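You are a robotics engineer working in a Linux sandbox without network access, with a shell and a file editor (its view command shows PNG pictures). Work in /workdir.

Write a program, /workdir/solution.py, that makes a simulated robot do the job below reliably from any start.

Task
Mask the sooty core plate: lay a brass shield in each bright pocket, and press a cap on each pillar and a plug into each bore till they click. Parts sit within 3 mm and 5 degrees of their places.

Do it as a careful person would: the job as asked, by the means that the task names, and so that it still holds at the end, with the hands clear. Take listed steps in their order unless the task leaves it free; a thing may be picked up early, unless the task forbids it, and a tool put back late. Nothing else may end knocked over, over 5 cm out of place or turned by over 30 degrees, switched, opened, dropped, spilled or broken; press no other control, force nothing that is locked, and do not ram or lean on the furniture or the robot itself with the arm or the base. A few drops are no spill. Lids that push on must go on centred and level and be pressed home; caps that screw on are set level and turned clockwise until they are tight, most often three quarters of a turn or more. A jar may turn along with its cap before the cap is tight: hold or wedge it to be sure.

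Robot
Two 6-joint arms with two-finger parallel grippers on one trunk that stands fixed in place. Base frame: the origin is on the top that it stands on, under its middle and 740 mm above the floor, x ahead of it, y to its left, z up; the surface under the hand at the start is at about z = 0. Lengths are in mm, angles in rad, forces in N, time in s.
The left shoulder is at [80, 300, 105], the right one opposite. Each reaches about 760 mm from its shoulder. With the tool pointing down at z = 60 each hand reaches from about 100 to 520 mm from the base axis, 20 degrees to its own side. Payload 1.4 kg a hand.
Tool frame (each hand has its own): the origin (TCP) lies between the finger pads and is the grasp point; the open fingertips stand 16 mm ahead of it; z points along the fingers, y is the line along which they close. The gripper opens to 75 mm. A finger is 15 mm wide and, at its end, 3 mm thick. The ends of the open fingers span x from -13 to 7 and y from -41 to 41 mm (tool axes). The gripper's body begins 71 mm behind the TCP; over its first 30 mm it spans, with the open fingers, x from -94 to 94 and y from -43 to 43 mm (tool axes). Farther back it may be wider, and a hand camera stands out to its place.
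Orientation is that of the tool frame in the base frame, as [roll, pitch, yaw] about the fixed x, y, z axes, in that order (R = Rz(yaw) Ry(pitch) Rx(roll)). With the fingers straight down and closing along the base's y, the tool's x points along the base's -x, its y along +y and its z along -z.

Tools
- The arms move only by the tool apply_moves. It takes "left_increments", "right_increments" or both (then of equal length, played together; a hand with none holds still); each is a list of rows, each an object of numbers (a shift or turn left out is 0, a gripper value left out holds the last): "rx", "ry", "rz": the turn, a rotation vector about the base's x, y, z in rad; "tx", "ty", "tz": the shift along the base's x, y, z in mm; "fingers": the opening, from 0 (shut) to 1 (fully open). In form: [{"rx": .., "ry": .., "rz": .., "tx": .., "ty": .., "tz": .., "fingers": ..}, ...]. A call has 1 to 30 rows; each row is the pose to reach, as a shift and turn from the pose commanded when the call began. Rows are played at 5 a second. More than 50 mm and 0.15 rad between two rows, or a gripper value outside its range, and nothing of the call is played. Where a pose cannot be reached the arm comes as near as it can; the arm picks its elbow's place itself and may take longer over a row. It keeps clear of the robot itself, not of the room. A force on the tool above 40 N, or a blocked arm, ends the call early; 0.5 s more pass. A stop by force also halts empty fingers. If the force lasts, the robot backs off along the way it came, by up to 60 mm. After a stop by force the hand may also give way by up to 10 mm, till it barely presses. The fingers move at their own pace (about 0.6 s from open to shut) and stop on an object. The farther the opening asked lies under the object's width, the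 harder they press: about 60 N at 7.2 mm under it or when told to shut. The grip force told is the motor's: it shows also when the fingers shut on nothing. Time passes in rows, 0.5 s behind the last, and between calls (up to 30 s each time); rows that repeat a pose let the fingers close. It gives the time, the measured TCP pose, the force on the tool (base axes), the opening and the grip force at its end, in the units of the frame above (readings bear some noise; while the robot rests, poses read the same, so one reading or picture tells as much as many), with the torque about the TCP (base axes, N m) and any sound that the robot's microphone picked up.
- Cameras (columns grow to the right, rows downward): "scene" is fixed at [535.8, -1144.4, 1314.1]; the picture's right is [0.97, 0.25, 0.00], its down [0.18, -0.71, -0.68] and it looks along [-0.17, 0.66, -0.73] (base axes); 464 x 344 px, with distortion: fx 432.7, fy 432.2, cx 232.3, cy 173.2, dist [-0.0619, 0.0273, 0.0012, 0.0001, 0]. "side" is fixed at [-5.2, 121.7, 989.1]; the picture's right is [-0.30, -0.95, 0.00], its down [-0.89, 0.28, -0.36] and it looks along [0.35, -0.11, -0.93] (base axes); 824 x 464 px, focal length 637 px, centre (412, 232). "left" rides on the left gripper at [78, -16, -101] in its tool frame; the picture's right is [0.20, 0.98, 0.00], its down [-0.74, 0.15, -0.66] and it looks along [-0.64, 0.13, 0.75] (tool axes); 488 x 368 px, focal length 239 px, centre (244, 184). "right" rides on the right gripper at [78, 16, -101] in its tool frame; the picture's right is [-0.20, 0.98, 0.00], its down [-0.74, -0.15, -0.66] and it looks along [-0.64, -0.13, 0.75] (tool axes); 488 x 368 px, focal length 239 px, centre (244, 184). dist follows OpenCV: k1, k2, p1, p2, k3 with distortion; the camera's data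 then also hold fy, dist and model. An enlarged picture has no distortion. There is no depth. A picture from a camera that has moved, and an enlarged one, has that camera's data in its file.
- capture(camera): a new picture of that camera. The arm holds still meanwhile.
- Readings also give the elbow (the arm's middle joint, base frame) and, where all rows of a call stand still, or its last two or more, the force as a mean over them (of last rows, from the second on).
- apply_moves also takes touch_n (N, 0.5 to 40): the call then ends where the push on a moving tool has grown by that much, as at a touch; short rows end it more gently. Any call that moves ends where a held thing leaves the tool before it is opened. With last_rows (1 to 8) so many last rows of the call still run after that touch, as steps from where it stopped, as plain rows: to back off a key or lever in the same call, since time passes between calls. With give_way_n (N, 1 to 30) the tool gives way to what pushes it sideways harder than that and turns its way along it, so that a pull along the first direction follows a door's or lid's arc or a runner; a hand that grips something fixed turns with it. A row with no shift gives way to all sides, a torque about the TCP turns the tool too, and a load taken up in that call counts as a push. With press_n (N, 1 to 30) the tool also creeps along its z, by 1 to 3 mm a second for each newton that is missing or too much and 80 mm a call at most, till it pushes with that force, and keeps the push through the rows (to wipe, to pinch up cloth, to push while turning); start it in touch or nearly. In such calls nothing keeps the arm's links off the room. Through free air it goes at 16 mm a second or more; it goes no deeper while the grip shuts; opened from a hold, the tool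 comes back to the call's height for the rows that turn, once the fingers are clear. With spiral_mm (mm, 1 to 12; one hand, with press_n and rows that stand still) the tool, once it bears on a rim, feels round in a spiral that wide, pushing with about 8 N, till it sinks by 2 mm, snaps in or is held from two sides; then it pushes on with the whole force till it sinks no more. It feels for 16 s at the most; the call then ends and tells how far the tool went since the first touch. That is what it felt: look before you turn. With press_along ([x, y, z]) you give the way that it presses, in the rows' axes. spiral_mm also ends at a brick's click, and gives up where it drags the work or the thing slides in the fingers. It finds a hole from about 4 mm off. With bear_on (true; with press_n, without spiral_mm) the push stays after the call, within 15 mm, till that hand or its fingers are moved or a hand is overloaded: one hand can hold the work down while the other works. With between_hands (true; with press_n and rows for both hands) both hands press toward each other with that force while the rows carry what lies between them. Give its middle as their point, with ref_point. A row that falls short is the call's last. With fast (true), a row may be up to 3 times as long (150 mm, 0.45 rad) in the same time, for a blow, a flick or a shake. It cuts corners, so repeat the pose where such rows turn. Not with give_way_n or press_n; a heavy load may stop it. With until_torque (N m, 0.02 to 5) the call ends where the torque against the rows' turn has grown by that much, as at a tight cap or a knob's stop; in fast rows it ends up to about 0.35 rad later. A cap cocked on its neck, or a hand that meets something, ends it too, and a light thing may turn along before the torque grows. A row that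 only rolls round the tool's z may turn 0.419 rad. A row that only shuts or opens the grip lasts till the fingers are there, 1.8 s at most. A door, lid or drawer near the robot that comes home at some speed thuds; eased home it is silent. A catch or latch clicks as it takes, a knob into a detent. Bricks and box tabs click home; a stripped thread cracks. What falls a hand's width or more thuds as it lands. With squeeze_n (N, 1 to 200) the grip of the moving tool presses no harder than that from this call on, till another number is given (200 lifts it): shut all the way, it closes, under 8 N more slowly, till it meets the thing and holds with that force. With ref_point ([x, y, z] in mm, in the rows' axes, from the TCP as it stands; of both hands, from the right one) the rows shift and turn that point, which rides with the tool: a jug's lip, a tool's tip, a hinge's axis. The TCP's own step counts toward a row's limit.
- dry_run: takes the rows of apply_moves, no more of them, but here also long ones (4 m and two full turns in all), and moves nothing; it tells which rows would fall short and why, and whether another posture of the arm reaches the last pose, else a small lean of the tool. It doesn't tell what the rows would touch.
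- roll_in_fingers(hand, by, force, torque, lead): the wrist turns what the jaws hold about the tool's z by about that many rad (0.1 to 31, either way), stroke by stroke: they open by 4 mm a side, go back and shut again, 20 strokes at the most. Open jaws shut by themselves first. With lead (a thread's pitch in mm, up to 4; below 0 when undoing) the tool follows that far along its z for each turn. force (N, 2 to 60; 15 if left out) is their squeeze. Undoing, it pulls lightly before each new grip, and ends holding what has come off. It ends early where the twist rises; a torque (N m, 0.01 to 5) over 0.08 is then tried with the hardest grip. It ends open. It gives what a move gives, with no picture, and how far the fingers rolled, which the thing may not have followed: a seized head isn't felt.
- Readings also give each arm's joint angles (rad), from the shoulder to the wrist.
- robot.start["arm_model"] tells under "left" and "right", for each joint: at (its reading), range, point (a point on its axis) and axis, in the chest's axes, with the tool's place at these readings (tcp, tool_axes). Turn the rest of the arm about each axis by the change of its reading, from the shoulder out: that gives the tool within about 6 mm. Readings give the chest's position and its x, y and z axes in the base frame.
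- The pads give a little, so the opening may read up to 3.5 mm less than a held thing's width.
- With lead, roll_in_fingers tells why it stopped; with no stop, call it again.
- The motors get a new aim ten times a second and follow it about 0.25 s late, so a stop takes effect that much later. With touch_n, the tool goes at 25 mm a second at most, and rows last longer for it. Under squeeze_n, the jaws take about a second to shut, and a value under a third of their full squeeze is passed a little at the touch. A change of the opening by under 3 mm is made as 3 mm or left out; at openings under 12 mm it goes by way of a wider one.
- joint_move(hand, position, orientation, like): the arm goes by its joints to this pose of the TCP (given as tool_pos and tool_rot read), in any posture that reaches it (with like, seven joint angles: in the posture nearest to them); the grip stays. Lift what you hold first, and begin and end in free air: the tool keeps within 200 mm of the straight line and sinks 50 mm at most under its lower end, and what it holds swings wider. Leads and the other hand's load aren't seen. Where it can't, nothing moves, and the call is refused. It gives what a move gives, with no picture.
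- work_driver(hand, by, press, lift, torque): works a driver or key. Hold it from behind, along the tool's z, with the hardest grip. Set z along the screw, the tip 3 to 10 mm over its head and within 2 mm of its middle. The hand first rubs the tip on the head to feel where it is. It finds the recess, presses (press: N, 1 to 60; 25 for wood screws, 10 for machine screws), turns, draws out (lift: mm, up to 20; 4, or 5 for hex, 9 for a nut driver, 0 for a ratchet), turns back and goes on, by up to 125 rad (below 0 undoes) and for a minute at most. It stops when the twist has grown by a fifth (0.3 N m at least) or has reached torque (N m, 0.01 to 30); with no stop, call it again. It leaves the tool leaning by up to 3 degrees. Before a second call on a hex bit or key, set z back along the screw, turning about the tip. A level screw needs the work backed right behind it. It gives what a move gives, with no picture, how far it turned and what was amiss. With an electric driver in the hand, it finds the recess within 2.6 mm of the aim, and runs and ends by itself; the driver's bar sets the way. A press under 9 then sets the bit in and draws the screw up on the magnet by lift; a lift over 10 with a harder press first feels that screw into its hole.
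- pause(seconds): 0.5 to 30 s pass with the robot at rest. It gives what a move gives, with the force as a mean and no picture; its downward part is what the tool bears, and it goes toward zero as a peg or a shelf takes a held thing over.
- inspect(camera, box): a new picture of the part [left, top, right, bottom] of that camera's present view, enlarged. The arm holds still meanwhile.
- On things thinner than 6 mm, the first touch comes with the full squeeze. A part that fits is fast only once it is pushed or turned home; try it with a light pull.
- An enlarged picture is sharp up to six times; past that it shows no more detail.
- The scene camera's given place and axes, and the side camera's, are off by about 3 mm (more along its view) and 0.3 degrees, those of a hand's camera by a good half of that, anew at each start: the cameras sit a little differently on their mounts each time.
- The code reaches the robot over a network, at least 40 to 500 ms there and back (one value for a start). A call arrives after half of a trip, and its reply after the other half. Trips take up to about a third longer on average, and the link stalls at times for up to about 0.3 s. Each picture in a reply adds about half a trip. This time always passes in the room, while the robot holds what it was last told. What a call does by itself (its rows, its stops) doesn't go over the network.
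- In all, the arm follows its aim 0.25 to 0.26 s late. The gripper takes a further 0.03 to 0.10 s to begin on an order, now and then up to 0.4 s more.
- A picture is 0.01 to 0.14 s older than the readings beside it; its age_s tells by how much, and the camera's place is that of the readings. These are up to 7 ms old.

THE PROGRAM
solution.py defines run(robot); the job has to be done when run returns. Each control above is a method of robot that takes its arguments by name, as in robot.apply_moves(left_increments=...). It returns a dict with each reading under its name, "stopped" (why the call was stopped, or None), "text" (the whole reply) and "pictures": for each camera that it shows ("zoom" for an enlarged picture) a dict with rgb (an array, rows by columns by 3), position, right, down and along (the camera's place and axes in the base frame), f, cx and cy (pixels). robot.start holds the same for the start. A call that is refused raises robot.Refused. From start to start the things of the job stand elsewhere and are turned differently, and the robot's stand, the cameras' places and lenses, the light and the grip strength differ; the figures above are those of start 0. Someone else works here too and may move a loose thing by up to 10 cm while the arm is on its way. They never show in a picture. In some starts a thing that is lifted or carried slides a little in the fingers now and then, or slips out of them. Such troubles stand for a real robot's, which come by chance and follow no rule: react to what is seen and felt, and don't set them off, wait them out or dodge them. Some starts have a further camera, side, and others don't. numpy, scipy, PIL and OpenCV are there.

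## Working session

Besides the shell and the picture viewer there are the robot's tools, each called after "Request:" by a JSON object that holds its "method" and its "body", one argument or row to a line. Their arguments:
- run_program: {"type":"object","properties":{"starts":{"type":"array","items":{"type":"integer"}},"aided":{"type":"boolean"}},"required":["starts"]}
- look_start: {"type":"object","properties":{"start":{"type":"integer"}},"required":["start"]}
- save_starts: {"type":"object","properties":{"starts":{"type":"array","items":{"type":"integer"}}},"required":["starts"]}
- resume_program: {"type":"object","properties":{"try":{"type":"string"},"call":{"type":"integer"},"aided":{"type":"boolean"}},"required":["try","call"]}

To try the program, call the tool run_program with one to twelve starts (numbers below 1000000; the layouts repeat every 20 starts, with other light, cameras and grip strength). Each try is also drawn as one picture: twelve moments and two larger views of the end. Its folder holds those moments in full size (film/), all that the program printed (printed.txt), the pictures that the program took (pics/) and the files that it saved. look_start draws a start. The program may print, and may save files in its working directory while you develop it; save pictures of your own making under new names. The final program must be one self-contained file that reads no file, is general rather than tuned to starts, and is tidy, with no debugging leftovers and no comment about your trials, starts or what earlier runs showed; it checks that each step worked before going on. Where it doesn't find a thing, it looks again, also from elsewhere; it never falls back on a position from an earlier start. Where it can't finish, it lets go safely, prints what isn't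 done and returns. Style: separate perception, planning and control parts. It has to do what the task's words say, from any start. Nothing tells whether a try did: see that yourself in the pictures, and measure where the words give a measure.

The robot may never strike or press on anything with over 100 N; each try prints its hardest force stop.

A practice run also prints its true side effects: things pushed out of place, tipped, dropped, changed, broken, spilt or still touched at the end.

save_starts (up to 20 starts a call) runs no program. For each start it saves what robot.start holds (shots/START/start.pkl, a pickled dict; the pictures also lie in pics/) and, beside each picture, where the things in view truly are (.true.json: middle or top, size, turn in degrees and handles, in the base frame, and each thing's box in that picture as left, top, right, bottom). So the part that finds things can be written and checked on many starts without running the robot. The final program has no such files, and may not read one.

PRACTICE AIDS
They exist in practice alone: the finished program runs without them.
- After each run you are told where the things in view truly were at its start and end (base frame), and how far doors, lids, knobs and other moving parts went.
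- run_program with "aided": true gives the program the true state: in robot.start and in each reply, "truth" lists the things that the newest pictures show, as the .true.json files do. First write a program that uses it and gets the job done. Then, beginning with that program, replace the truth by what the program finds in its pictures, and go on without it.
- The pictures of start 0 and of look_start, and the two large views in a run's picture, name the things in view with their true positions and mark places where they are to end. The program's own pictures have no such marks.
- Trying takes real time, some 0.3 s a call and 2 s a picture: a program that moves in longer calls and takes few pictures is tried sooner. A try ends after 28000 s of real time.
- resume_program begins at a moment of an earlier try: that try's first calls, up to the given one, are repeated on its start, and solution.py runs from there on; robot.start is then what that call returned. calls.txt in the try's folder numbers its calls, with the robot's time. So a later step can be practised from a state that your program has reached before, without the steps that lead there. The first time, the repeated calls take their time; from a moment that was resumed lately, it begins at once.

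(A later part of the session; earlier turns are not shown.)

```bash
cd /workdir; ls; wc -l src/*; cat build.sh; cat src/00_head* src/10_geometry* src/25_kinds*
```

```text
__pycache__
ba.py
build.sh
cal_test.py
colstat.py
dev.py
devtail.py
dims.py
ed.py
err.py
err2.py
explore_head.py
frfit.py
frplot.py
head.py
hi1.py
hi2.py
hi3.py
kin0.py
kin1.py
knock.py
layouts.txt
ld1.py
loc0.py
loc1.pkl
loc1.py
loc_test.py
loc_test2.py
mont.py
ortho.py
part_test.py
pics
plan_test.py
pv.py
rect.py
replay.py
runs
seg.sh
sh1.py
sh2.py
sh3.py
shots
solution.py
src
src_v1
start0
stiff.py
tr.sh
tt.py
v
x
    10 src/00_head.py
   148 src/10_geometry.py
    77 src/20_shapes.py
   106 src/25_kinds.py
   138 src/30_edges.py
   108 src/40_fixture.py
   283 src/45_parts.py
   215 src/47_scene.py
   118 src/50_calibration.py
   114 src/60_space.py
   117 src/62_grasps.py
   131 src/65_routes.py
   202 src/70_arm.py
   196 src/80_work.py
   242 src/85_skills.py
   148 src/90_job.py
  2353 total
#!/bin/bash
# usage: build.sh [experiment files]
cd /workdir; (for f in src/[0-9]*.py; do cat $f; echo; echo; done; cat devtail.py; [ -n "$1" ] && cat "$@") > solution.py; python -m py_compile solution.py
"""Mask the sooty core plate: shields into the pockets, plugs into the bores, caps onto the pillars."""

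from dataclasses import dataclass, replace
from itertools import permutations

import cv2
import numpy as np
from scipy.optimize import minimize
from scipy.spatial import ConvexHull
from scipy.spatial.transform import Rotation
# ----------------------------------------------------------------------------
# Geometry helpers and the arm's kinematics (mm, rad; poses are 4 x 4 matrices)
# ----------------------------------------------------------------------------

UP = np.array([0.0, 0.0, 1.0])
SIDE = {"left": 1.0, "right": -1.0}
JOINT_LOW = np.array([-2.583, -1.536, 0.035, -1.536, 0.035, -2.059])
JOINT_HIGH = np.array([3.019, 2.059, 3.054, 1.536, 3.107, 2.059])
UPPER_ARM, FOREARM, WRIST = 264.0, np.array([245.0, 0.0, 60.0]), 74.0
FLANGE_TO_TCP = np.array([166.3, 0.0, -44.0])
FLANGE_AXES = np.array([[0.0, 0.0, 1.0], [0.0, 1.0, 0.0], [-1.0, 0.0, 0.0]])
TOOL_DOWN = np.diag([-1.0, 1.0, -1.0])


def unit(v):
    return v / np.maximum(np.linalg.norm(v, axis=-1, keepdims=True), 1e-9)


def rot(axis, angle):
    """Rotations about coordinate axis 0, 1 or 2 by any array of angles."""
    angle = np.asarray(angle, float)
    i, j = (axis + 1) % 3, (axis + 2) % 3
    matrix = np.zeros(angle.shape + (3, 3))
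    matrix[..., axis, axis] = 1.0
    matrix[..., i, i] = matrix[..., j, j] = np.cos(angle)
    matrix[..., j, i] = np.sin(angle)
    matrix[..., i, j] = -np.sin(angle)
    return matrix


def turn(vector):
    return cv2.Rodrigues(np.asarray(vector, float))[0]


def turn_vector(matrix):
    return Rotation.from_matrix(matrix).as_rotvec()


def pose(axes, origin):
    axes, origin = np.asarray(axes, float), np.asarray(origin, float)
    matrix = np.zeros(np.broadcast_shapes(axes.shape[:-2], origin.shape[:-1]) + (4, 4))
    matrix[..., :3, :3], matrix[..., :3, 3], matrix[..., 3, 3] = axes, origin, 1.0
    return matrix


def inverse(matrix):
    axes = np.swapaxes(matrix[..., :3, :3], -1, -2)
    return pose(axes, -apply_axes(axes, matrix[..., :3, 3]))


def apply_axes(axes, vector):
    return (axes @ np.asarray(vector, float)[..., None])[..., 0]


def carry(matrix, points):
    """Points (n x 3) moved by one pose or by a stack of poses."""
    return points @ np.swapaxes(matrix[..., :3, :3], -1, -2) + matrix[..., None, :3, 3]


def shifted(matrix, shift):
    return pose(matrix[..., :3, :3], matrix[..., :3, 3] + shift)


def nudged(matrix, step):
    """The pose shifted by step[:3] and turned about its origin by step[3:]."""
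    return pose(turn(step[3:]) @ matrix[:3, :3], matrix[:3, 3] + step[:3])


def difference(goal, start):
    """The step for which nudged(start, step) is the goal."""
    return np.concatenate([goal[:3, 3] - start[:3, 3], turn_vector(goal[:3, :3] @ start[:3, :3].T)])


def angle_between(a, b):
    return np.arccos(np.clip(np.sum(unit(a) * unit(b), -1), -1.0, 1.0))


def turned_onto(axes, goal):
    """The axes after the least turn that takes their z to the goal."""
    return turn(unit(np.cross(axes[:, 2], goal)) * angle_between(axes[:, 2], goal)) @ axes


def wrapped(angle, period=2 * np.pi):
    return (angle + period / 2) % period - period / 2


def tool_axes(heading, lean):
    """Fingers down, camera behind; a positive lean points them toward the heading."""
    return rot(2, heading) @ rot(1, -np.asarray(lean, float)) @ TOOL_DOWN


def shoulder(hand):
    return np.array([60.0, 300.0 * SIDE[hand], 105.0])


def chain(hand, q):
    """Tool pose, points on the joint axes and these axes, for joint angles (... x 6)."""
    side, q = SIDE[hand], np.asarray(q, float)
    steps = (
        (2, -side, 0.0, (20.0, 0.0, 0.0)),
        (1, 1.0, 0.0, (0.0, 0.0, UPPER_ARM)),
        (1, 1.0, np.pi / 2, FOREARM),
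        (1, 1.0, 0.0, (WRIST, 0.0, 0.0)),
        (2, side, np.pi / 2, (0.0, 0.0, 0.0)),
        (0, -side, 0.0, FLANGE_TO_TCP),
    )
    axes, point = np.eye(3), shoulder(hand) + np.zeros(q.shape[:-1] + (3,))
    points, directions = [], []
    for i, (axis, sense, zero, link) in enumerate(steps):
        axes = axes @ rot(axis, sense * (q[..., i] - zero))
        points.append(point)
        directions.append(sense * axes[..., axis])
        point = point + apply_axes(axes, link)
    return pose(axes @ FLANGE_AXES, point), np.stack(points, -2), np.stack(directions, -2)


def forward(hand, q):
    return chain(hand, q)[0]


def jacobian(hand, q):
    tool, points, axes = chain(hand, q)
    return np.concatenate([np.cross(axes, tool[:3, 3] - points), axes], 1).T


def joints_for(hand, tool):
    """Joint angles (elbow up) for tool poses; not a number where the arm is too short."""
    side, axes = SIDE[hand], tool[..., :3, :3]
    wrist = tool[..., :3, 3] - apply_axes(axes @ FLANGE_AXES.T, FLANGE_TO_TCP) - shoulder(hand)
    bearing = np.arctan2(wrist[..., 1], wrist[..., 0])
    local = rot(2, -bearing) @ axes @ FLANGE_AXES.T
    swing = np.arcsin(np.clip(local[..., 1, 0], -1.0, 1.0))
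    pitch = np.arctan2(-local[..., 2, 0], local[..., 0, 0])
    rest = rot(2, -swing) @ rot(1, -pitch) @ local
    roll = np.arctan2(rest[..., 2, 1], rest[..., 1, 1])
    out = np.hypot(wrist[..., 0], wrist[..., 1]) - 20.0 - WRIST * np.cos(pitch)
    high = wrist[..., 2] + WRIST * np.sin(pitch)
    span = np.hypot(out, high)
    cosine = (span**2 + UPPER_ARM**2 - FOREARM @ FOREARM) / (2 * span * UPPER_ARM)
    upper = np.arctan2(out, high) - np.arccos(np.where(abs(cosine) < 0.995, cosine, np.nan))
    fore = np.arctan2(UPPER_ARM * np.cos(upper) - high, out - UPPER_ARM * np.sin(upper))
    fore = fore + np.arctan2(FOREARM[2], FOREARM[0])
    return np.stack([-side * bearing, upper, fore - upper + np.pi / 2, pitch - fore,
                     side * swing + np.pi / 2, -side * roll], -1)


def joint_margin(q):
    return np.nan_to_num(np.minimum(q - JOINT_LOW, JOINT_HIGH - q).min(-1), nan=-1.0)


@dataclass(eq=False)
class Kind:
    """One sort of part.  Its frame has the origin in the middle of its foot and z toward its top.

    `entry` and `release` are the foot's heights over a seat at which it enters and is let go;
    `leeway` is the tilt from which it falls upright when it is let go on level ground;
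    `face` is the outline of a shield's upper face.
    """

    name: str
    colour: str
    solids: list
    grip_height: float
    grip_radius: float
    seats: list
    entry: float
    release: float
    leeway: float
    mouth: float = 0.0
    oblong: bool = False
    face: np.ndarray = None

    def __post_init__(self):
        self.corners = np.vstack([solid.corners for solid in self.solids])
        self.height = self.corners[:, 2].max()
        self.middle, self.grip = UP * self.height / 2, UP * self.grip_height
        self.radius = np.linalg.norm(self.corners - self.middle, axis=1).max()
        self.clicks = self.colour != "brass"


def shield(name, pocket):
    oblong = np.ndim(pocket[2]) > 0
    outline, size = rectangle if oblong else circle, pocket[2] - 0.5
    leaf = Convex(np.vstack([outline(size, 0.0), outline(size, 6.0)]))
    knob = turned([(7.0, 6.0), (7.0, 23.9), (5.9, 25.0)])
    return Kind(name, "brass", [leaf, knob], 18.0, 7.0, [np.array([*pocket[:2], POCKET_FLOOR])],
                entry=PLATE_TOP - POCKET_FLOOR, release=0.0, leeway=0.0, oblong=oblong, face=outline(size - 0.2 * oblong, 5.7))


def cap(name, colour, radius, pillars):
    body = turned([(radius, 0.0), (radius, 32.0), (radius - 1.25, 33.25)])
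    foot = PLATE_TOP + 1.1
    return Kind(name, colour, [body], 23.0, radius, [np.array([x, y, foot]) for x, y, _ in pillars],
                entry=PILLAR_TOP - foot, release=15.0, leeway=0.36, mouth=pillars[0][2] + 0.5)


def plug(name, colour, stem, head, bores):
    solids = [turned([(stem - 1.5, 0.0), (stem, 1.5), (stem, 14.0)]),
              turned([(head, 14.0), (head + 0.5, 15.8), (head + 0.5, 26.5), (head, 28.0), (head - 1.0, 29.0)])]
    return Kind(name, colour, solids, 23.0, head, [np.array([x, y, PLATE_TOP - 14.0]) for x, y, _ in bores],
                entry=14.0, release=6.0, leeway=(stem - 4.5) / 22.0)


KINDS = (
    shield("round shield", ROUND_POCKET),
    shield("oblong shield", OBLONG_POCKET),
    cap("wide cap", "orange", 15.0, PILLARS[3:]),
    cap("cap", "red", 12.0, PILLARS[:3]),
    plug("large plug", "blue", 9.0, 13.5, BORES[2:]),
    plug("small plug", "green", 5.45, 10.0, BORES[:2]),
)


@dataclass(eq=False)
class Part:
    kind: Kind
    place: np.ndarray
    share: float = 0.0
    end_known: bool = True
    home: bool = False

    @property
    def middle(self):
        return carry(self.place, self.kind.middle[None])[0]

    @property
    def grip(self):
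        return carry(self.place, self.kind.grip[None])[0]

    @property
    def top(self):
        return carry(self.place, UP[None] * self.kind.height)[0]

    @property
    def tilt(self):
        return angle_between(self.place[:3, 2], UP)

    @property
    def solids(self):
        return [solid.moved(self.place) for solid in self.kind.solids]


def ground_height(point):
    """The height of the table, board or plate under a point."""
    for half, top in ((PLATE_HALF, PLATE_TOP), (BOARD_HALF, BOARD_TOP)):
        if np.all(abs(point[:2]) < half):
            return top
    return 0.0


def resting(kind, axes, spot):
    """The place of a part with these axes whose middle is over the spot and which touches the ground."""
    origin = np.append(spot[:2] - (axes @ kind.middle)[:2], ground_height(spot) - (kind.corners @ axes[2]).min())
    return pose(axes, origin)
```

```bash
cd /workdir; cat src/70_arm* src/80_work*
```

```text
# ----------------------------------------------------------------------------
# Control: one arm with its gripper and its camera
# ----------------------------------------------------------------------------

FULL_GAP = 75.0


class Trouble(Exception):
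    """A step did not work; the job takes a new look and goes on."""


class Link:
    """The robot's controls, with the newest readings."""

    def __init__(self, robot):
        self.robot, self.readings, self.clicks = robot, robot.start, 0

    def call(self, control, **arguments):
        try:
            reply = getattr(self.robot, control)(**arguments)
        except self.robot.Refused as refusal:
            raise Trouble(f"{control} was refused: {refusal}") from refusal
        if "left_tool_pos" in reply:
            self.readings = reply
        self.clicks += "snap" in str(reply.get("heard"))
        return reply


class Arm:
    """Moves an arm joint by joint.  Each joint is a spring toward its aim, with friction and play."""

    STIFFNESS = np.array([80.0, 80.0, 80.0, 10.0, 10.0, 10.0]) * 1e3
    # How far an aim has to lead (rad) before its joint moves: without load, and for each N m.
    FRICTION = np.array([4.0, 3.0, 7.0, 8.5, 8.5, 6.5]) * 1e-3
    FRICTION_BY_LOAD = np.array([0.0, 1.3, 0.0, 0.0, 0.0, 0.0]) * 1e-3
    BACKLASH = 4.6e-3

    def __init__(self, link, hand):
        self.link, self.hand = link, hand
        self.aim, self.play, self.leads = None, np.zeros(6), np.ones((2, 6))
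        camera = Picture(link.readings["pictures"][hand]).told_pose
        self.calibration = Calibration(hand, inverse(self.read_pose) @ camera, np.eye(4))
        self.correction = np.eye(4)
        self.load, self.cast = None, np.zeros(2)

    def read(self, name):
        return self.link.readings[f"{self.hand}_{name}"]

    @property
    def read_pose(self):
        return pose(Rotation.from_euler("xyz", self.read("tool_rot")).as_matrix(), self.read("tool_pos"))

    @property
    def q(self):
        q = joints_for(self.hand, self.read_pose)
        return np.delete(self.read("joint angles"), 2) if np.isnan(q).any() else q

    @property
    def gap(self):
        return self.read("finger_gap")

    @property
    def tool(self):
        """Where the tool truly is, in the work frame."""
        return self.correction @ self.calibration.tool(self.q, self.play)

    @property
    def held(self):
        """The load, placed in the work frame."""
        return replace(self.load, place=self.tool @ self.load.place)

    def readings_for(self, tool):
        goal = inverse(self.correction) @ tool
        ahead = self.calibration.readings_for(goal, self.play) - self.q
        return self.calibration.readings_for(goal, np.clip(self.play + 2 * ahead / self.BACKLASH, -1.0, 1.0))

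    def friction(self, q):
        return self.FRICTION + self.FRICTION_BY_LOAD * abs(gravity_torques(self.hand, q))

    def rates(self, point):
        """How a point of the hand (tool frame) shifts and turns in the work frame with each joint."""
        tool, points, axes = chain(self.hand, self.q)
        rates = np.concatenate([np.cross(axes, carry(tool, point[None]) - points), axes], 1).T
        return np.kron(np.eye(2), self.calibration.base[:3, :3]) @ rates

    def anchor(self):
        """Command the present pose outright, so that the aim from which rows count is known."""
        aim = self.q
        tool = forward(self.hand, aim)
        self.link.call("joint_move", hand=self.hand, position=tool[:3, 3].tolist(),
                       orientation=Rotation.from_matrix(tool[:3, :3]).as_euler("xyz").tolist(),
                       like=list(self.read("joint angles")))
        self.aim = aim

    def spaced(self, start, end, pace):
        """Joint angles from start (left out) to end, close enough together for rows."""
        count = 1
        while True:
            steps = np.linspace(start, end, count + 1)
            poses = forward(self.hand, steps)
            sizes = np.array([difference(b, a) for a, b in zip(poses, poses[1:])]).reshape(-1, 2, 3)
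            excess = (np.linalg.norm(sizes, axis=2) / (45.0 * pace, 0.13 * pace)).max()
            if not excess > 1.0:
                return steps[1:]
            count = int(np.ceil(count * excess))

    def send(self, corners, gap=None, pace=1.0, hold=0, **options):
        """Lead the joints' aims through these corners."""
        if self.aim is None:
            self.anchor()
        corners = [self.aim, *np.clip(corners, JOINT_LOW + 0.005, JOINT_HIGH - 0.005)]
        aims = np.vstack([self.spaced(a, b, pace) for a, b in zip(corners, corners[1:])] + corners[-1:] * hold)
        fingers = {} if gap is None else {"fingers": float(np.clip(gap / FULL_GAP, 0.0, 1.0))}
        for first in range(0, len(aims), 30):
            start, batch = forward(self.hand, self.aim), aims[first:first + 30]
            rows = [dict(zip(("tx", "ty", "tz", "rx", "ry", "rz"), difference(aim, start).tolist()), **fingers)
                    for aim in forward(self.hand, batch)]
            reply = self.link.call("apply_moves", **{f"{self.hand}_increments": rows}, **options)
            if reply["stopped"]:
                self.aim = self.q if "now the measured one" in reply["stopped"] else None
                raise Trouble(f"the {self.hand} arm {reply['stopped']}")
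            self.aim = batch[-1]
        return reply

    def follow(self, corners, gap=None, pace=1.0, hold=0, lead=1.0):
        """Move through these joint readings, each aim leading by so many times its joint's friction."""
        before = last = self.q
        aims, sense = [], None
        for corner in corners:
            if np.isnan(corner).any():
                raise Trouble(f"the {self.hand} arm cannot reach there")
            if abs(corner - last).max() < 1e-5:
                continue
            new = np.clip((corner - last) / 7e-4, -1.0, 1.0)
            if abs(corner - last).max() > 0.02 and (sense is None or abs(new - sense).max() > 0.5):
                aims.append(last + lead * new * self.friction(last))
            aims.append(corner + lead * new * self.friction(corner))
            self.play = np.clip(self.play + 2 * (last - before) / self.BACKLASH, -1.0, 1.0)
            before, last, sense = last, corner, new
        reply = self.send(aims or [last], gap, pace, hold)
        self.play = np.clip(self.play + 2 * (self.q - before) / self.BACKLASH, -1.0, 1.0)
        return reply

    def glide(self, goal, gap=None, pace=0.25):
        """Move the tool along a straight line."""
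        start = self.tool
        step = difference(goal, start)
        count = int(np.linalg.norm(step[:3]) / (40.0 * pace) + np.linalg.norm(step[3:]) / 0.1) + 1
        corners = np.array([self.readings_for(nudged(start, step * (i + 1) / count)) for i in range(count)])
        corners = np.clip(corners[~np.isnan(corners).any(1)], JOINT_LOW + 0.02, JOINT_HIGH - 0.02)
        return self.follow(corners, gap, max(pace, 0.5), hold=1)

    def home_in(self, goal, point, tolerance, swing=(0.02, 0.02, 0.03), tries=12):
        """Bring a point of the hand (tool frame) to where the goal pose puts it; tolerances are per axis."""
        at = pose(np.eye(3), point)
        tolerance = np.concatenate([np.broadcast_to(tolerance, 3), swing])
        for _ in range(tries):
            miss = difference(goal @ at, self.tool @ at) / tolerance
            if max(np.linalg.norm(miss[:2]), *abs(miss[2:])) < 1.0:
                return True
            before, step = self.q, self.small_step(self.rates(point) / tolerance[:, None], miss)
            ways = (step > 0).astype(int), np.arange(6)
            self.follow([before + step], lead=0.9 * self.leads[ways])
            short = np.sign(step) * (before + step - self.q) / self.friction(before)
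            self.leads[ways] = np.clip(self.leads[ways] + 0.5 * short, 0.6, 1.7)
        return False

    @staticmethod
    def small_step(rates, miss):
        """Joint changes that mend a small miss.  Every joint that moves adds scatter, so few are used."""
        best = (np.inf, None)
        for used in list(np.ndindex(*6 * [2]))[1:]:
            chosen = rates * used
            step = np.linalg.solve(chosen.T @ chosen + np.eye(6) / 0.04**2, chosen.T @ miss)
            cost = np.sum((miss - rates @ step) ** 2) + np.sum((chosen * 1e-3) ** 2) + np.sum((step / 0.04) ** 2)
            if cost < best[0]:
                best = (cost, step)
        return best[1]

    def push(self, point, force):
        """Exert a force (N, work frame) at a point of the hand (tool frame) until the next move."""
        q, rates = self.q, self.rates(point)
        motion = np.linalg.lstsq(rates, np.concatenate([unit(force), np.zeros(3)]), rcond=None)[0]
        lead = rates[:3].T @ force / self.STIFFNESS + np.tanh(motion / 1e-3) * self.friction(q)
        return self.send([q + lead], pace=0.15, hold=2)

    def relax(self):
        """Take all push off the joints."""
        return self.send([self.q], pace=0.4, hold=1)

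    def set_fingers(self, gap, **options):
        return self.send([self.q], gap, hold=1, **options)

    def capture(self):
        return Picture(self.link.call("capture", camera=self.hand)["pictures"][self.hand], self.cast)

    def enlarge(self, wide, pixel, half):
        """An enlarged picture round a pixel; `half` is half its height in the wide picture's pixels."""
        half = np.clip(half, wide.size[1] / 12, wide.size[1] / 2.2) * wide.size / wide.size[1]
        middle = np.clip(pixel + 0.5, half, wide.size - half)
        box = [float(value) for value in (*(middle - half), *(middle + half))]
        return Picture(self.link.call("inspect", camera=self.hand, box=box)["pictures"]["zoom"], self.cast)
# ----------------------------------------------------------------------------
# Control: moving about and looking
# ----------------------------------------------------------------------------


def trace(*words):
    pass


class Workplace:
    """Both arms with what they know of the board."""

    def __init__(self, robot):
        self.link = Link(robot)
        self.arms = [Arm(self.link, hand) for hand in SIDE]
        self.scene, self.coverage = Scene(), Coverage()
        self.working, self.last_views = None, {}
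        self.chance = np.random.default_rng(0)

    def space(self, arm, apart_from=None):
        return Space(arm.hand, arm.calibration.base, self.scene.others(apart_from))

    def travel(self, arm, q, gap=None):
        """Take an arm to a posture, with the other one out of its way."""
        if self.working not in (None, arm):
            self.rest(self.working)
        self.working, arm.correction, arm.leads = arm, np.eye(4), np.ones((2, 6))
        spheres = hand_spheres(arm.hand, max(arm.gap, gap or 0.0), arm.load)
        path = plan_path(arm.calibration, self.space(arm), spheres, arm.q, q)
        arm.follow(path, gap, 0.9 if arm.load is None else 0.6, hold=1)
        trace("travel", arm.hand, 1e3 * (arm.q - q))

    def rest(self, arm):
        self.travel(arm, RESTING_JOINTS)
        self.working = None

    def in_hand(self, arm, camera):
        """The solids that ride with a hand whose camera is there."""
        tool = camera @ inverse(arm.calibration.seat)
        held = [] if arm.load is None else replace(arm.load, place=tool @ arm.load.place).solids
        return hand_solids(tool, arm.gap), held

    def look(self, arm, focus=None, size=120.0):
        """Take a picture and place its camera by the fixture, with an enlargement round the focus."""
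        calibration, q = arm.calibration, arm.q
        guess, doubt = calibration.expected_camera(q, arm.play)
        pictures = [arm.capture()]
        if focus is not None:
            half = size * pictures[0].f / np.linalg.norm(focus - guess[:3, 3])
            pictures.append(arm.enlarge(pictures[0], pictures[0].project(guess, focus), half))
        parts = self.scene.solids()
        for reach in (30,) if len(calibration.sightings) < 3 else (6, 16):
            fit = fit_camera(pictures, guess, 4 * doubt, lambda camera: sum(self.in_hand(arm, camera), parts),
                             self.scene.filled(), reach=reach)
            if fit.share > 0.55 and fit.matched > 50:
                calibration.learn(q, arm.play, fit)
                guess = fit.camera
                break
        trace("look", arm.hand, fit.share, fit.matched, difference(fit.camera @ inverse(calibration.seat), calibration.tool(q, arm.play))[:3])
        arm.correction = guess @ inverse(calibration.tool(q, arm.play) @ calibration.seat)
        return View(pictures[0], guess, sum(self.in_hand(arm, guess), []))

    def close_up(self, arm, view, point, radius, screens):
        half = (radius + 8.0) * view.scale_at(point)
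        return View(arm.enlarge(view.picture, view.project(point), half), view.camera, screens)

    def observe(self, arm, view):
        """Bring the scene up to date with a view."""
        scene = self.scene
        scene.drop_vanished(view)
        self.coverage.note(view)
        self.last_views[arm] = view
        for colour in dict.fromkeys(kind.colour for kind in KINDS):
            for pixel in colour_patches(view, colour, scene.solids() + self.in_hand(arm, view.camera)[1])[:4]:
                kinds = [kind for kind in scene.missing() if kind.colour == colour]
                if kinds and view.in_the_open(pixel):
                    part = self.identify(arm, view, kinds, view.point_at(pixel, BOARD_TOP + 13.0))
                    if part is not None:
                        scene.note(part)

    def identify(self, arm, view, kinds, spot):
        """The part of one of these kinds that an enlargement shows at a spot, or None."""
        guess = Part(kinds[0], resting(kinds[0], np.eye(3), spot))
        screens = view.screens + self.scene.screens_before(guess, view.eye)
        near = self.close_up(arm, view, spot, 1.4 * max(kind.radius for kind in kinds), screens)
        mask = self.scene.mask_for(guess, near)
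        part = recognise(kinds, near, mask, near.project(spot))
        agreement = overlap(part, near, mask)
        trace("identify", part.kind.name, part.middle, np.degrees(part.tilt), part.share, agreement, part.end_known)
        return settled(part, near) if part.share > 0.35 and agreement > 0.7 else None

    def find_fixture(self, arm):
        """Look down from well above till the board and the plate are found."""
        side, calibration = SIDE[arm.hand], arm.calibration
        if self.working not in (None, arm):
            self.rest(self.working)
        self.working = arm
        for target, heading, lean in (((320, 60), -0.6, 0.35), ((320, 0), -1.2, 0.35), ((400, 100), -0.2, 0.45),
                                      ((230, 0), -0.9, 0.2), ((350, -80), -0.9, 0.55), ((300, 150), -0.4, 0.25)):
            axes = tool_axes(side * heading, lean)
            origin = np.array([target[0], side * target[1], 0.0]) - axes @ (calibration.seat[:3, 3] + 400.0 * sight_line(arm.hand))
            q = np.clip(joints_for(arm.hand, pose(axes, origin)), JOINT_LOW + 0.05, JOINT_HIGH - 0.05)
            arm.follow([raised(arm.hand, arm.q, 30.0), q], 0.0, hold=1)
            wide = arm.capture()
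            wide.cast = arm.cast = board_hue(wide)
            pictures = [wide, arm.enlarge(wide, wide.size * (0.5, 0.3), wide.size[1] / 3.5)]
            fit, sureness = first_camera_fit(pictures, arm.read_pose, arm.gap)
            trace("fixture", arm.hand, fit.share, fit.matched, sureness)
            if fit.share > 0.6 and sureness > 40:
                offset = fit.camera @ inverse(wide.told_pose)
                axes = rot(2, np.arctan2(offset[1, 0], offset[0, 0]))
                calibration.told_base = pose(axes, (fit.camera[:3, 3] - axes @ wide.told_pose[:3, 3]) * (1.0, 1.0, 0.0))
                calibration.learn(arm.q, arm.play, fit)
                self.observe(arm, View(wide, fit.camera, self.in_hand(arm, fit.camera)[0]))
                return
        raise Trouble(f"the {arm.hand} camera did not find the plate")

    def calibrate(self, arm):
        """Look at the plate from postures as unlike as can be."""
        calibration = arm.calibration
        own_side = np.sign(carry(calibration.base, shoulder(arm.hand)[None])[0, 1])
        for turn_number in range(6):
            if len(calibration.sightings) >= 4:
                break
            target = np.array([0.0, 60.0 * own_side, PLATE_TOP])
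            q, cameras = viewpoints(calibration, self.space(arm), [target], (340.0, 300.0) if turn_number < 2 else (260.0, 300.0))
            tried = np.array([sighting.q for sighting in calibration.sightings] + [arm.q])
            novelty = np.linalg.norm((q[:, None] - tried) * (1.0, 1.0, 1.0, 1.0, 1.5, 0.6), axis=2).min(1)
            steep = unit(cameras[:, :3, 3] - target)[:, 2] > 0.68
            self.travel(arm, q[np.argmax(np.minimum(novelty, 0.8) + steep - 0.1 * abs(q - arm.q).max(1))], 0.0)
            self.observe(arm, self.look(arm, target))

    def look_round(self):
        """Take one look at where missing parts are most likely to be."""
        coverage, choices = self.coverage, []
        for arm in self.arms:
            q, cameras = viewpoints(arm.calibration, self.space(arm), coverage.best_spots(3), (300.0,))
            for posture, camera in list(zip(q, cameras))[::2]:
                worth = coverage.worth[coverage.shown(self.last_views[arm], camera)].sum()
                choices.append((worth / (1.0 + 0.15 * (arm is not self.working) + 0.1 * abs(posture - arm.q).max()), arm, posture))
        if not choices:
            coverage.worth *= coverage.usual
            return
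        _, arm, q = max(choices, key=lambda choice: choice[0])
        self.travel(arm, q, 0.0)
        self.observe(arm, self.look(arm))

    def go_and_view(self, target, merit, part=None):
        """Take a camera to the best viewpoint near a target; `merit` rates directions from the target."""
        choices = []
        for arm in self.arms:
            q, cameras = viewpoints(arm.calibration, self.space(arm), [target], (190.0, 250.0, 320.0))
            if len(q):
                sight = cameras[:, :3, 3] - target
                scores = (merit(unit(sight)) + 2.0 * in_plain_sight(self.space(arm, part), cameras[:, :3, 3], target)
                          - np.linalg.norm(sight, axis=1) / 500.0 - 0.1 * abs(q - arm.q).max(1)
                          - 0.3 * (arm is not self.working) + 0.15 * self.chance.random(len(q)))
                choices.append((scores.max(), arm, q[np.argmax(scores)]))
        if not choices:
            raise Trouble("no camera gets near enough")
        _, arm, q = max(choices, key=lambda choice: choice[0])
        self.travel(arm, q, 0.0)
        return arm, self.look(arm)

    def find_again(self, arm, view, part):
        """Fit a known part anew.  If it is not there any more, the scene is brought up to date and None given."""
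        screens = view.screens + self.scene.screens_before(part, view.eye)
        near = self.close_up(arm, view, part.middle, part.kind.radius + 4.0, screens)
        mask, seat = self.scene.mask_for(part, near), seat_near(part)
        found = fit_part(part, near, doubt_of(4.0, 0.15), 4.0)
        if seat is not None:
            found = max(found, fit_on_seat(part.kind, seat, near, mask),
                        key=lambda fit: fit.share + overlap(fit, near, mask) + 0.08 * (fit is not found))
        agreement = overlap(found, near, mask)
        trace("again", part.kind.name, found.middle - part.middle, np.degrees(found.tilt), found.share, agreement)
        self.scene.forget(part)
        if found.share > 0.35 and agreement > 0.75:
            found = settled(with_mouth_checked(found, near) if part.kind.mouth else found, near)
            trace("  settled", found.place[:3, 3], np.degrees(found.tilt), found.share)
            self.scene.note(found)
            return found
        self.coverage.lost_near(part.middle)
        self.observe(arm, view)
        return None

    def look_closely(self, part):
        """Look at a part from a side chosen by chance."""
        side = unit(np.append(self.chance.normal(size=2), 2.0))
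        self.find_again(*self.go_and_view(part.middle, lambda sight: 3.0 * sight @ side, part), part)

    def tell_ends_apart(self, part):
        """Look along a cap to see at which end its mouth is."""
        arm, view = self.go_and_view(part.middle, lambda sight: 3.0 * np.minimum(abs(sight @ part.place[:3, 2]), 0.7), part)
        found = self.find_again(arm, view, part)
        if found is not None and not found.end_known:
            raise Trouble(f"the mouth of the {part.kind.name} does not show")
```

```bash
cd /workdir; cat src/85_skills* src/90_job*
```

```text
# ----------------------------------------------------------------------------
# Control: picking, putting and pressing
# ----------------------------------------------------------------------------

SQUEEZE = 30.0
PRESS_FORCES = (9.0, 15.0, 21.0, 26.0, 31.0, 35.0)


def centred_in_fingers(place, kind, grip):
    """A part's place in the tool frame once the closing fingers have squared it up."""
    axis, endwise = place[:3, 2], grip.width == kind.height
    axes = turned_onto(place[:3, :3], axis * ((0.0, 1.0, 0.0) if endwise else (1.0, 0.0, 1.0)))
    point = kind.middle if endwise else kind.grip
    return pose(axes, carry(place, point[None])[0] * (1.0, 0.0, 1.0) - axes @ point)


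def is_home(part, margin):
    seat = seat_near(part)
    return seat is not None and part.place[2, 3] - seat[2] < margin and part.tilt < 0.08


class Handling(Workplace):
    """The workplace with the skills that handle parts."""

    def __init__(self, robot):
        super().__init__(robot)
        self.taken_from, self.attempt, self.clicked_at = None, None, set()

    def arm_of(self, hand):
        return self.arms[list(SIDE).index(hand)]

    def hover(self, arm, tool, height, gap=None):
        arm.correction = np.eye(4)
        self.travel(arm, arm.readings_for(shifted(tool, height * UP)), gap)

    def rise(self, arm, height):
        arm.glide(shifted(arm.tool, height * UP), pace=0.4)

    def see_load(self, arm, view, ground=None):
        """Measure how the load sits in the fingers; give the height of the ground if it still stands there."""
        tool = view.camera @ inverse(arm.calibration.seat)
        guess = replace(arm.load, place=tool @ arm.load.place)
        screens = hand_solids(tool, arm.gap) + self.scene.screens_before(guess, view.eye)
        near = self.close_up(arm, view, guess.middle, guess.kind.radius + 2.0, screens)
        if len(part_edges(guess, near)) < 30:
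            trace("load hidden")
            return
        mask = self.scene.mask_for(guess, near)
        if ground is None:
            found = fit_held(guess, near, mask, tool)
        else:
            found = fit_level(replace(guess, place=pose(squared_axes(guess, 0.2), (*guess.place[:2, 3], ground))), near)
        agreement = overlap(found, near, mask)
        trace("load", (found.middle - guess.middle) @ tool[:3, :3], np.degrees(turn_vector(found.place[:3, :3] @ guess.place[:3, :3].T)) @ tool[:3, :3], found.share, agreement, "gap", arm.gap)
        if found.share < 0.3 or agreement < 0.65:
            raise Trouble(f"the {guess.kind.name} does not show in the fingers as it should")
        arm.load = replace(found, place=inverse(tool) @ found.place)

    def pick(self, transfer):
        arm, part, kind = self.arm_of(transfer.hand), transfer.part, transfer.part.kind
        self.attempt = (arm.hand, transfer.pick)
        self.hover(arm, transfer.pick, HOVER, transfer.grip.gap)
        found = self.find_again(arm, self.look(arm), part)
        if found is None:
            raise Trouble(f"the {kind.name} is not where it was")
        planned = transfer.pick @ inverse(transfer.hold)
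        axes = turned_onto(planned[:3, :3], levelled(found)[:3, 2])
        if kind.oblong:
            axes = min(spins_of(kind, levelled(found))[:, :3, :3], key=lambda spun: abs(spun - axes).sum())
        place = pose(axes, found.grip - axes @ kind.grip)
        grasp = clear_of_ground(kind, place) @ transfer.hold
        change = difference(grasp, transfer.pick)
        if np.linalg.norm(change[:3]) > 8.0 or np.linalg.norm(change[3:]) > 0.2:
            raise Trouble(f"the {kind.name} lies otherwise than was thought")
        arm.glide(shifted(grasp, 12.0 * UP))
        arm.home_in(shifted(grasp, 12.0 * UP), PINCH, (2.0, 2.0, 5.0), (0.04, 0.04, 0.04), tries=4)
        arm.glide(shifted(grasp, 1.0 * UP))
        ok = arm.home_in(grasp, PINCH, (1.3, 1.3, 1.3), tries=8)
        trace("at grasp", ok, difference(grasp, arm.tool))
        if np.linalg.norm(difference(grasp, arm.tool)[:3]) > 4.0:
            raise Trouble(f"the fingers did not get down beside the {kind.name}")
        self.scene.forget(found)
        self.coverage.lost_near(found.middle)
        arm.set_fingers(0.0, squeeze_n=SQUEEZE)
        trace("shut", arm.gap, arm.read("finger_force"))
        if not -4.0 < arm.gap - transfer.grip.width < 2.5:
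            arm.set_fingers(transfer.grip.gap)
            raise Trouble(f"the fingers did not get hold of the {kind.name}")
        arm.load = replace(found, place=centred_in_fingers(inverse(arm.tool) @ place, kind, transfer.grip))
        self.taken_from = arm.tool
        if not kind.clicks and found.tilt < 0.02:
            self.see_load(arm, self.look(arm), found.place[2, 3])
        self.rise(arm, HOVER)
        self.see_load(arm, self.look(arm))

    def pose_to_put(self, arm, transfer, position):
        """The tool pose nearest to the planned one that suits the load as it really sits.

        `position` gives the load's place for its axes.
        """
        kind, planned = arm.load.kind, transfer.put @ inverse(transfer.hold)
        choices, space = [], self.space(arm)
        for mending in (1.0, 0.5, 0.0):
            axes = transfer.put[:3, :3] @ arm.load.place[:3, :3]
            wanted = planned[:3, :3] if kind.oblong else turned_onto(axes, planned[:3, 2])
            wrong = turn_vector(wanted @ axes.T)
            for swing in (0.0,) if kind.oblong else (0.0, 0.13, -0.13, 0.26, -0.26):
                tool = position(rot(2, swing) @ turn(mending * wrong) @ axes) @ inverse(arm.load.place)
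                cost = pose_costs(arm.calibration, space, tool[None], transfer.grip.gap, 20.0)[0]
                left = (1.0 - mending) * np.linalg.norm(wrong)
                choices.append((cost + abs(swing) + (left / 0.05) ** 2 if left < 0.12 else np.inf, tool))
        cost, tool = min(choices, key=lambda choice: choice[0])
        if not np.isfinite(cost):
            raise Trouble(f"the {kind.name} sits too far askew in the fingers")
        return tool

    def let_go(self, arm, gap):
        """Open the fingers, draw back and note where the part has come to rest."""
        arm.relax()
        part, arm.load = arm.held, None
        arm.set_fingers(gap)
        if seat_near(part) is None:
            axes = part.place[:3, :3]
            axes = turned_onto(axes, UP if part.tilt < 0.6 else unit(axes[:, 2] * (1.0, 1.0, 0.01)))
            foot_down = part.place[:3, 3] if part.tilt < 0.6 else part.middle
            part = replace(part, place=resting(part.kind, axes, foot_down))
        self.scene.note(part)
        self.rise(arm, HOVER)
        return self.find_again(arm, self.look(arm), part)

    def put_down(self, arm, transfer):
        spot = carry(transfer.put @ inverse(transfer.hold), arm.load.kind.middle[None])[0]

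        def position(axes):
            return clear_of_ground(arm.load.kind, resting(arm.load.kind, axes, spot))

        self.hover(arm, self.pose_to_put(arm, transfer, position), HOVER)
        self.see_load(arm, self.look(arm))
        tool = self.pose_to_put(arm, transfer, position)
        tool = resting(arm.load.kind, (tool @ arm.load.place)[:3, :3], spot) @ inverse(arm.load.place)
        arm.glide(shifted(tool, 3.0 * UP))
        arm.home_in(shifted(tool, 3.0 * UP), PINCH, (4.0, 4.0, 2.0), tries=4)
        arm.glide(shifted(tool, -1.5 * UP), pace=0.1)
        trace("down", difference(tool, arm.tool))
        self.let_go(arm, transfer.grip.gap)

    def put_back(self, arm):
        """Put the load back where it was taken."""
        self.rise(arm, 30.0)
        self.hover(arm, self.taken_from, HOVER)
        arm.glide(self.taken_from)
        self.let_go(arm, arm.gap + 2 * SIDE_ROOM)

    def put_on_seat(self, arm, transfer):
        """Bring the load over its seat by sight, feel it in and let it go there."""
        kind, seat = arm.load.kind, transfer.seat
        aside = 0.8 if kind.clicks else 0.45
        swing = (0.025, 0.025, 0.008 if kind.oblong else 0.06)

        def over(aim, height):
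            tool = self.pose_to_put(arm, transfer, lambda axes: pose(axes, aim + kind.release * UP))
            return shifted(tool, (height - kind.release) * UP)

        def foot():
            return arm.held.place[:3, 3]

        def measure():
            view = self.look(arm, seat + (kind.entry + 10.0) * UP, 70.0)
            self.see_load(arm, view)
            trace("over seat", foot() - seat, np.degrees(arm.held.tilt))
            return view

        def line_up(aim):
            arm.glide(over(aim, kind.entry + 3.0))
            for _ in range(2):
                arm.home_in(over(aim, kind.entry + 3.0), arm.load.place[:3, 3], (aside, aside, 2.0), swing, tries=7)
                measure()
                if np.linalg.norm((foot() - aim)[:2]) < 2.0 * aside:
                    break

        def sinks(aim):
            for _ in range(10):
                arm.home_in(over(aim, kind.entry - 3.5), arm.load.place[:3, 3], (aside, aside, 1.2), swing, tries=1)
                if foot()[2] < seat[2] + kind.entry - 2.2:
                    trace("entered", foot() - seat, np.degrees(arm.held.tilt), np.array(arm.read("force")))
                    arm.glide(over(aim, kind.release - 2.0))
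                    trace("sunk", foot() - seat, np.degrees(arm.held.tilt), np.array(arm.read("force")))
                    return foot()[2] < seat[2] + (kind.entry + kind.release) / 2
            trace("blocked", foot() - seat, np.degrees(arm.held.tilt), np.array(arm.read("force")))
            return False

        self.hover(arm, over(seat, kind.entry), SEAT_HOVER)
        along_sight = unit((seat - measure().eye) * (1.0, 1.0, 0.0))
        for bias in (0.0, 2.0, -2.0, 0.0, 4.0, -4.0):
            aim = seat + bias * aside * along_sight
            line_up(aim)
            if sinks(aim):
                self.let_go(arm, transfer.grip.gap)
                return
            arm.relax()
            arm.leads[:] = 1.0
            arm.glide(over(aim, kind.entry + 8.0))
        raise Trouble(f"the {kind.name} does not go onto its seat")

    def transfer(self, transfer):
        arm = self.arm_of(transfer.hand)
        self.pick(transfer)
        self.attempt = (arm.hand, transfer.put)
        if transfer.seat is None:
            self.put_down(arm, transfer)
        else:
            self.put_on_seat(arm, transfer)

    def press(self, hand, tool, part):
        """Press a part that stands on its seat with the shut fingertips, harder and harder till it clicks."""
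        arm, name = self.arm_of(hand), part.kind.name
        self.attempt = (hand, tool)
        self.hover(arm, tool, 20.0, 0.0)
        part = self.find_again(arm, self.look(arm, part.top, 70.0), part)
        if part is None or seat_near(part) is None:
            raise Trouble(f"the {name} is not on its seat")
        seat, clicks = seat_near(part), self.link.clicks
        tool = pose(tool[:3, :3], part.top - tool[:3, :3] @ FINGERTIPS)
        arm.glide(shifted(tool, 5.0 * UP))
        arm.home_in(shifted(tool, 4.0 * UP), FINGERTIPS, (1.0, 1.0, 2.0), tries=8)
        arm.glide(shifted(tool, -2.0 * UP))
        for force in PRESS_FORCES:
            arm.push(FINGERTIPS, -force * UP)
            drift = carry(arm.tool, FINGERTIPS[None])[0] - seat - part.kind.height * UP
            trace("press", force, drift, np.array(arm.read("force")))
            if self.link.clicks > clicks or np.linalg.norm(drift[:2]) > part.kind.grip_radius - 4.0:
                break
        arm.relax()
        if self.link.clicks > clicks:
            self.clicked_at.add(tuple(seat))
        self.rise(arm, 25.0)
        found = self.find_again(arm, self.look(arm, part.top, 70.0), part)
        trace("pressed", None if found is None else found.place[:3, 3] - seat)
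        clicked = tuple(seat) in self.clicked_at
        if found is None or not (clicked or force == PRESS_FORCES[-1]) or not is_home(found, 2.0 if clicked else 0.7):
            raise Trouble(f"the {name} has not gone home")
        found.home = True
# ----------------------------------------------------------------------------
# The job
# ----------------------------------------------------------------------------

STAGES = (KINDS[:2], KINDS[2:4], KINDS[4:])
MOST_SETBACKS = 10
MOST_STEPS = 160


class Job(Handling):
    """Works through the shields, the caps and the plugs, one checked step at a time."""

    def __init__(self, robot):
        super().__init__(robot)
        self.failures, self.setbacks = Failures(), dict.fromkeys(KINDS, 0)
        self.kind, self.checked = None, False

    @property
    def calibrations(self):
        return [arm.calibration for arm in self.arms]

    def left_to_do(self, kind):
        return len(kind.seats) - sum(part.home for part in self.scene.of_kind(kind))

    def search(self, kinds):
        for _ in range(10):
            if not any(kind in kinds for kind in self.scene.missing()):
                return
            trace("search")
            self.look_round()

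    def advance(self, kind):
        """Take one step with a part of this kind."""
        self.search([kind])
        parts = [part for part in self.scene.of_kind(kind) if not part.home]
        if not parts:
            self.coverage = Coverage()
            raise Trouble(f"a {kind.name} is nowhere to be seen")
        for part in parts:
            if not kind.clicks and is_home(part, 1.6):
                part.home = True
                return
            if not part.end_known:
                self.tell_ends_apart(part)
                return
            if kind.clicks and seat_near(part) is not None:
                cost, hand, tool = plan_press(self.calibrations, self.scene, part, self.failures)
                if np.isfinite(cost):
                    trace("PRESS", kind.name, hand, cost, np.degrees(np.arcsin(-tool[2, 0])))
                    self.press(hand, tool, part)
                    return
        taken = [seat_near(part) for part in self.scene.of_kind(kind) if part.home]
        seats = [seat for seat in kind.seats if not any(seat is other for other in taken)]
        transfer = plan_transfer(self.calibrations, self.scene, parts, seats, self.failures)
        if transfer is None:
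            self.look_closely(parts[self.setbacks[kind] % len(parts)])
            raise Trouble(f"no hand gets at the {kind.name}")
        trace("TRANSFER", kind.name, transfer.hand, transfer.cost, "from", transfer.part.middle, np.degrees(transfer.part.tilt), "lean", np.degrees(np.arcsin(-transfer.pick[2, 0])), np.degrees(np.arcsin(-transfer.put[2, 0])), "to", transfer.seat, transfer.put[:3, 3], "endwise" * bool(transfer.grip.cost))
        self.transfer(transfer)

    def next_kind(self):
        """The kind to work on: of the earliest stage, and of that the one with the fewest setbacks."""
        for kinds in STAGES:
            kinds = [kind for kind in kinds if self.left_to_do(kind) and self.setbacks[kind] < MOST_SETBACKS]
            if kinds:
                return min(kinds, key=lambda kind: self.setbacks[kind] // 3)
        return None

    def check_all(self):
        """Look over the plate; a part that is gone from its seat is to be done anew."""
        _, view = self.go_and_view(PLATE_TOP * UP, lambda sight: 4.0 * sight[:, 2])
        self.scene.drop_vanished(view)

    def step(self):
        """Take the next step of the job.  False if there is none to take."""
        for arm in self.arms:
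            if arm not in self.last_views:
                self.find_fixture(arm)
                self.calibrate(arm)
                if arm is self.arms[-1]:
                    self.search(KINDS)
        self.kind = self.next_kind()
        if self.kind is not None:
            self.checked, undone = False, self.left_to_do(self.kind)
            self.advance(self.kind)
            if self.left_to_do(self.kind) < undone:
                self.setbacks[self.kind] = 0
        elif self.checked:
            return False
        else:
            self.checked = True
            self.check_all()
        return True

    def recover(self):
        """After a step that failed: empty the hand, get clear and look again."""
        arm = self.working
        if arm not in self.last_views:
            return
        arm.relax()
        if arm.load is not None and arm.gap < arm.load.kind.grip_radius:
            self.coverage.lost_near(arm.held.middle)
            arm.load = None
        if arm.load is not None:
            self.put_back(arm)
        else:
            self.rise(arm, 30.0)
        self.observe(arm, self.look(arm))

    def withdraw(self):
        """Leave the hand that worked last empty and clear of the board."""
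        for _ in range(3):
            try:
                if self.working in self.last_views:
                    if self.working.load is not None:
                        self.recover()
                    self.rest(self.working)
                return
            except Trouble as trouble:
                trace("TROUBLE", trouble)

    def do(self):
        in_a_row = 0
        for _ in range(MOST_STEPS):
            self.attempt = None
            try:
                if in_a_row:
                    self.recover()
                if not self.step():
                    break
                in_a_row = 0
            except Trouble as trouble:
                trace("TROUBLE", trouble)
                in_a_row += 1
                if self.attempt is not None:
                    self.failures.note(*self.attempt)
                if self.kind is not None:
                    self.setbacks[self.kind] += 1
                if in_a_row > (3 if self.kind is None else 3 * MOST_SETBACKS):
                    break
        self.withdraw()


def run(robot):
    job = Job(robot)
    job.do()
    undone = [f"{job.left_to_do(kind)} x {kind.name}" for kind in KINDS if job.left_to_do(kind)]
    print("Not done: " + ", ".join(undone) if undone else "All ten parts are seated.")
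```

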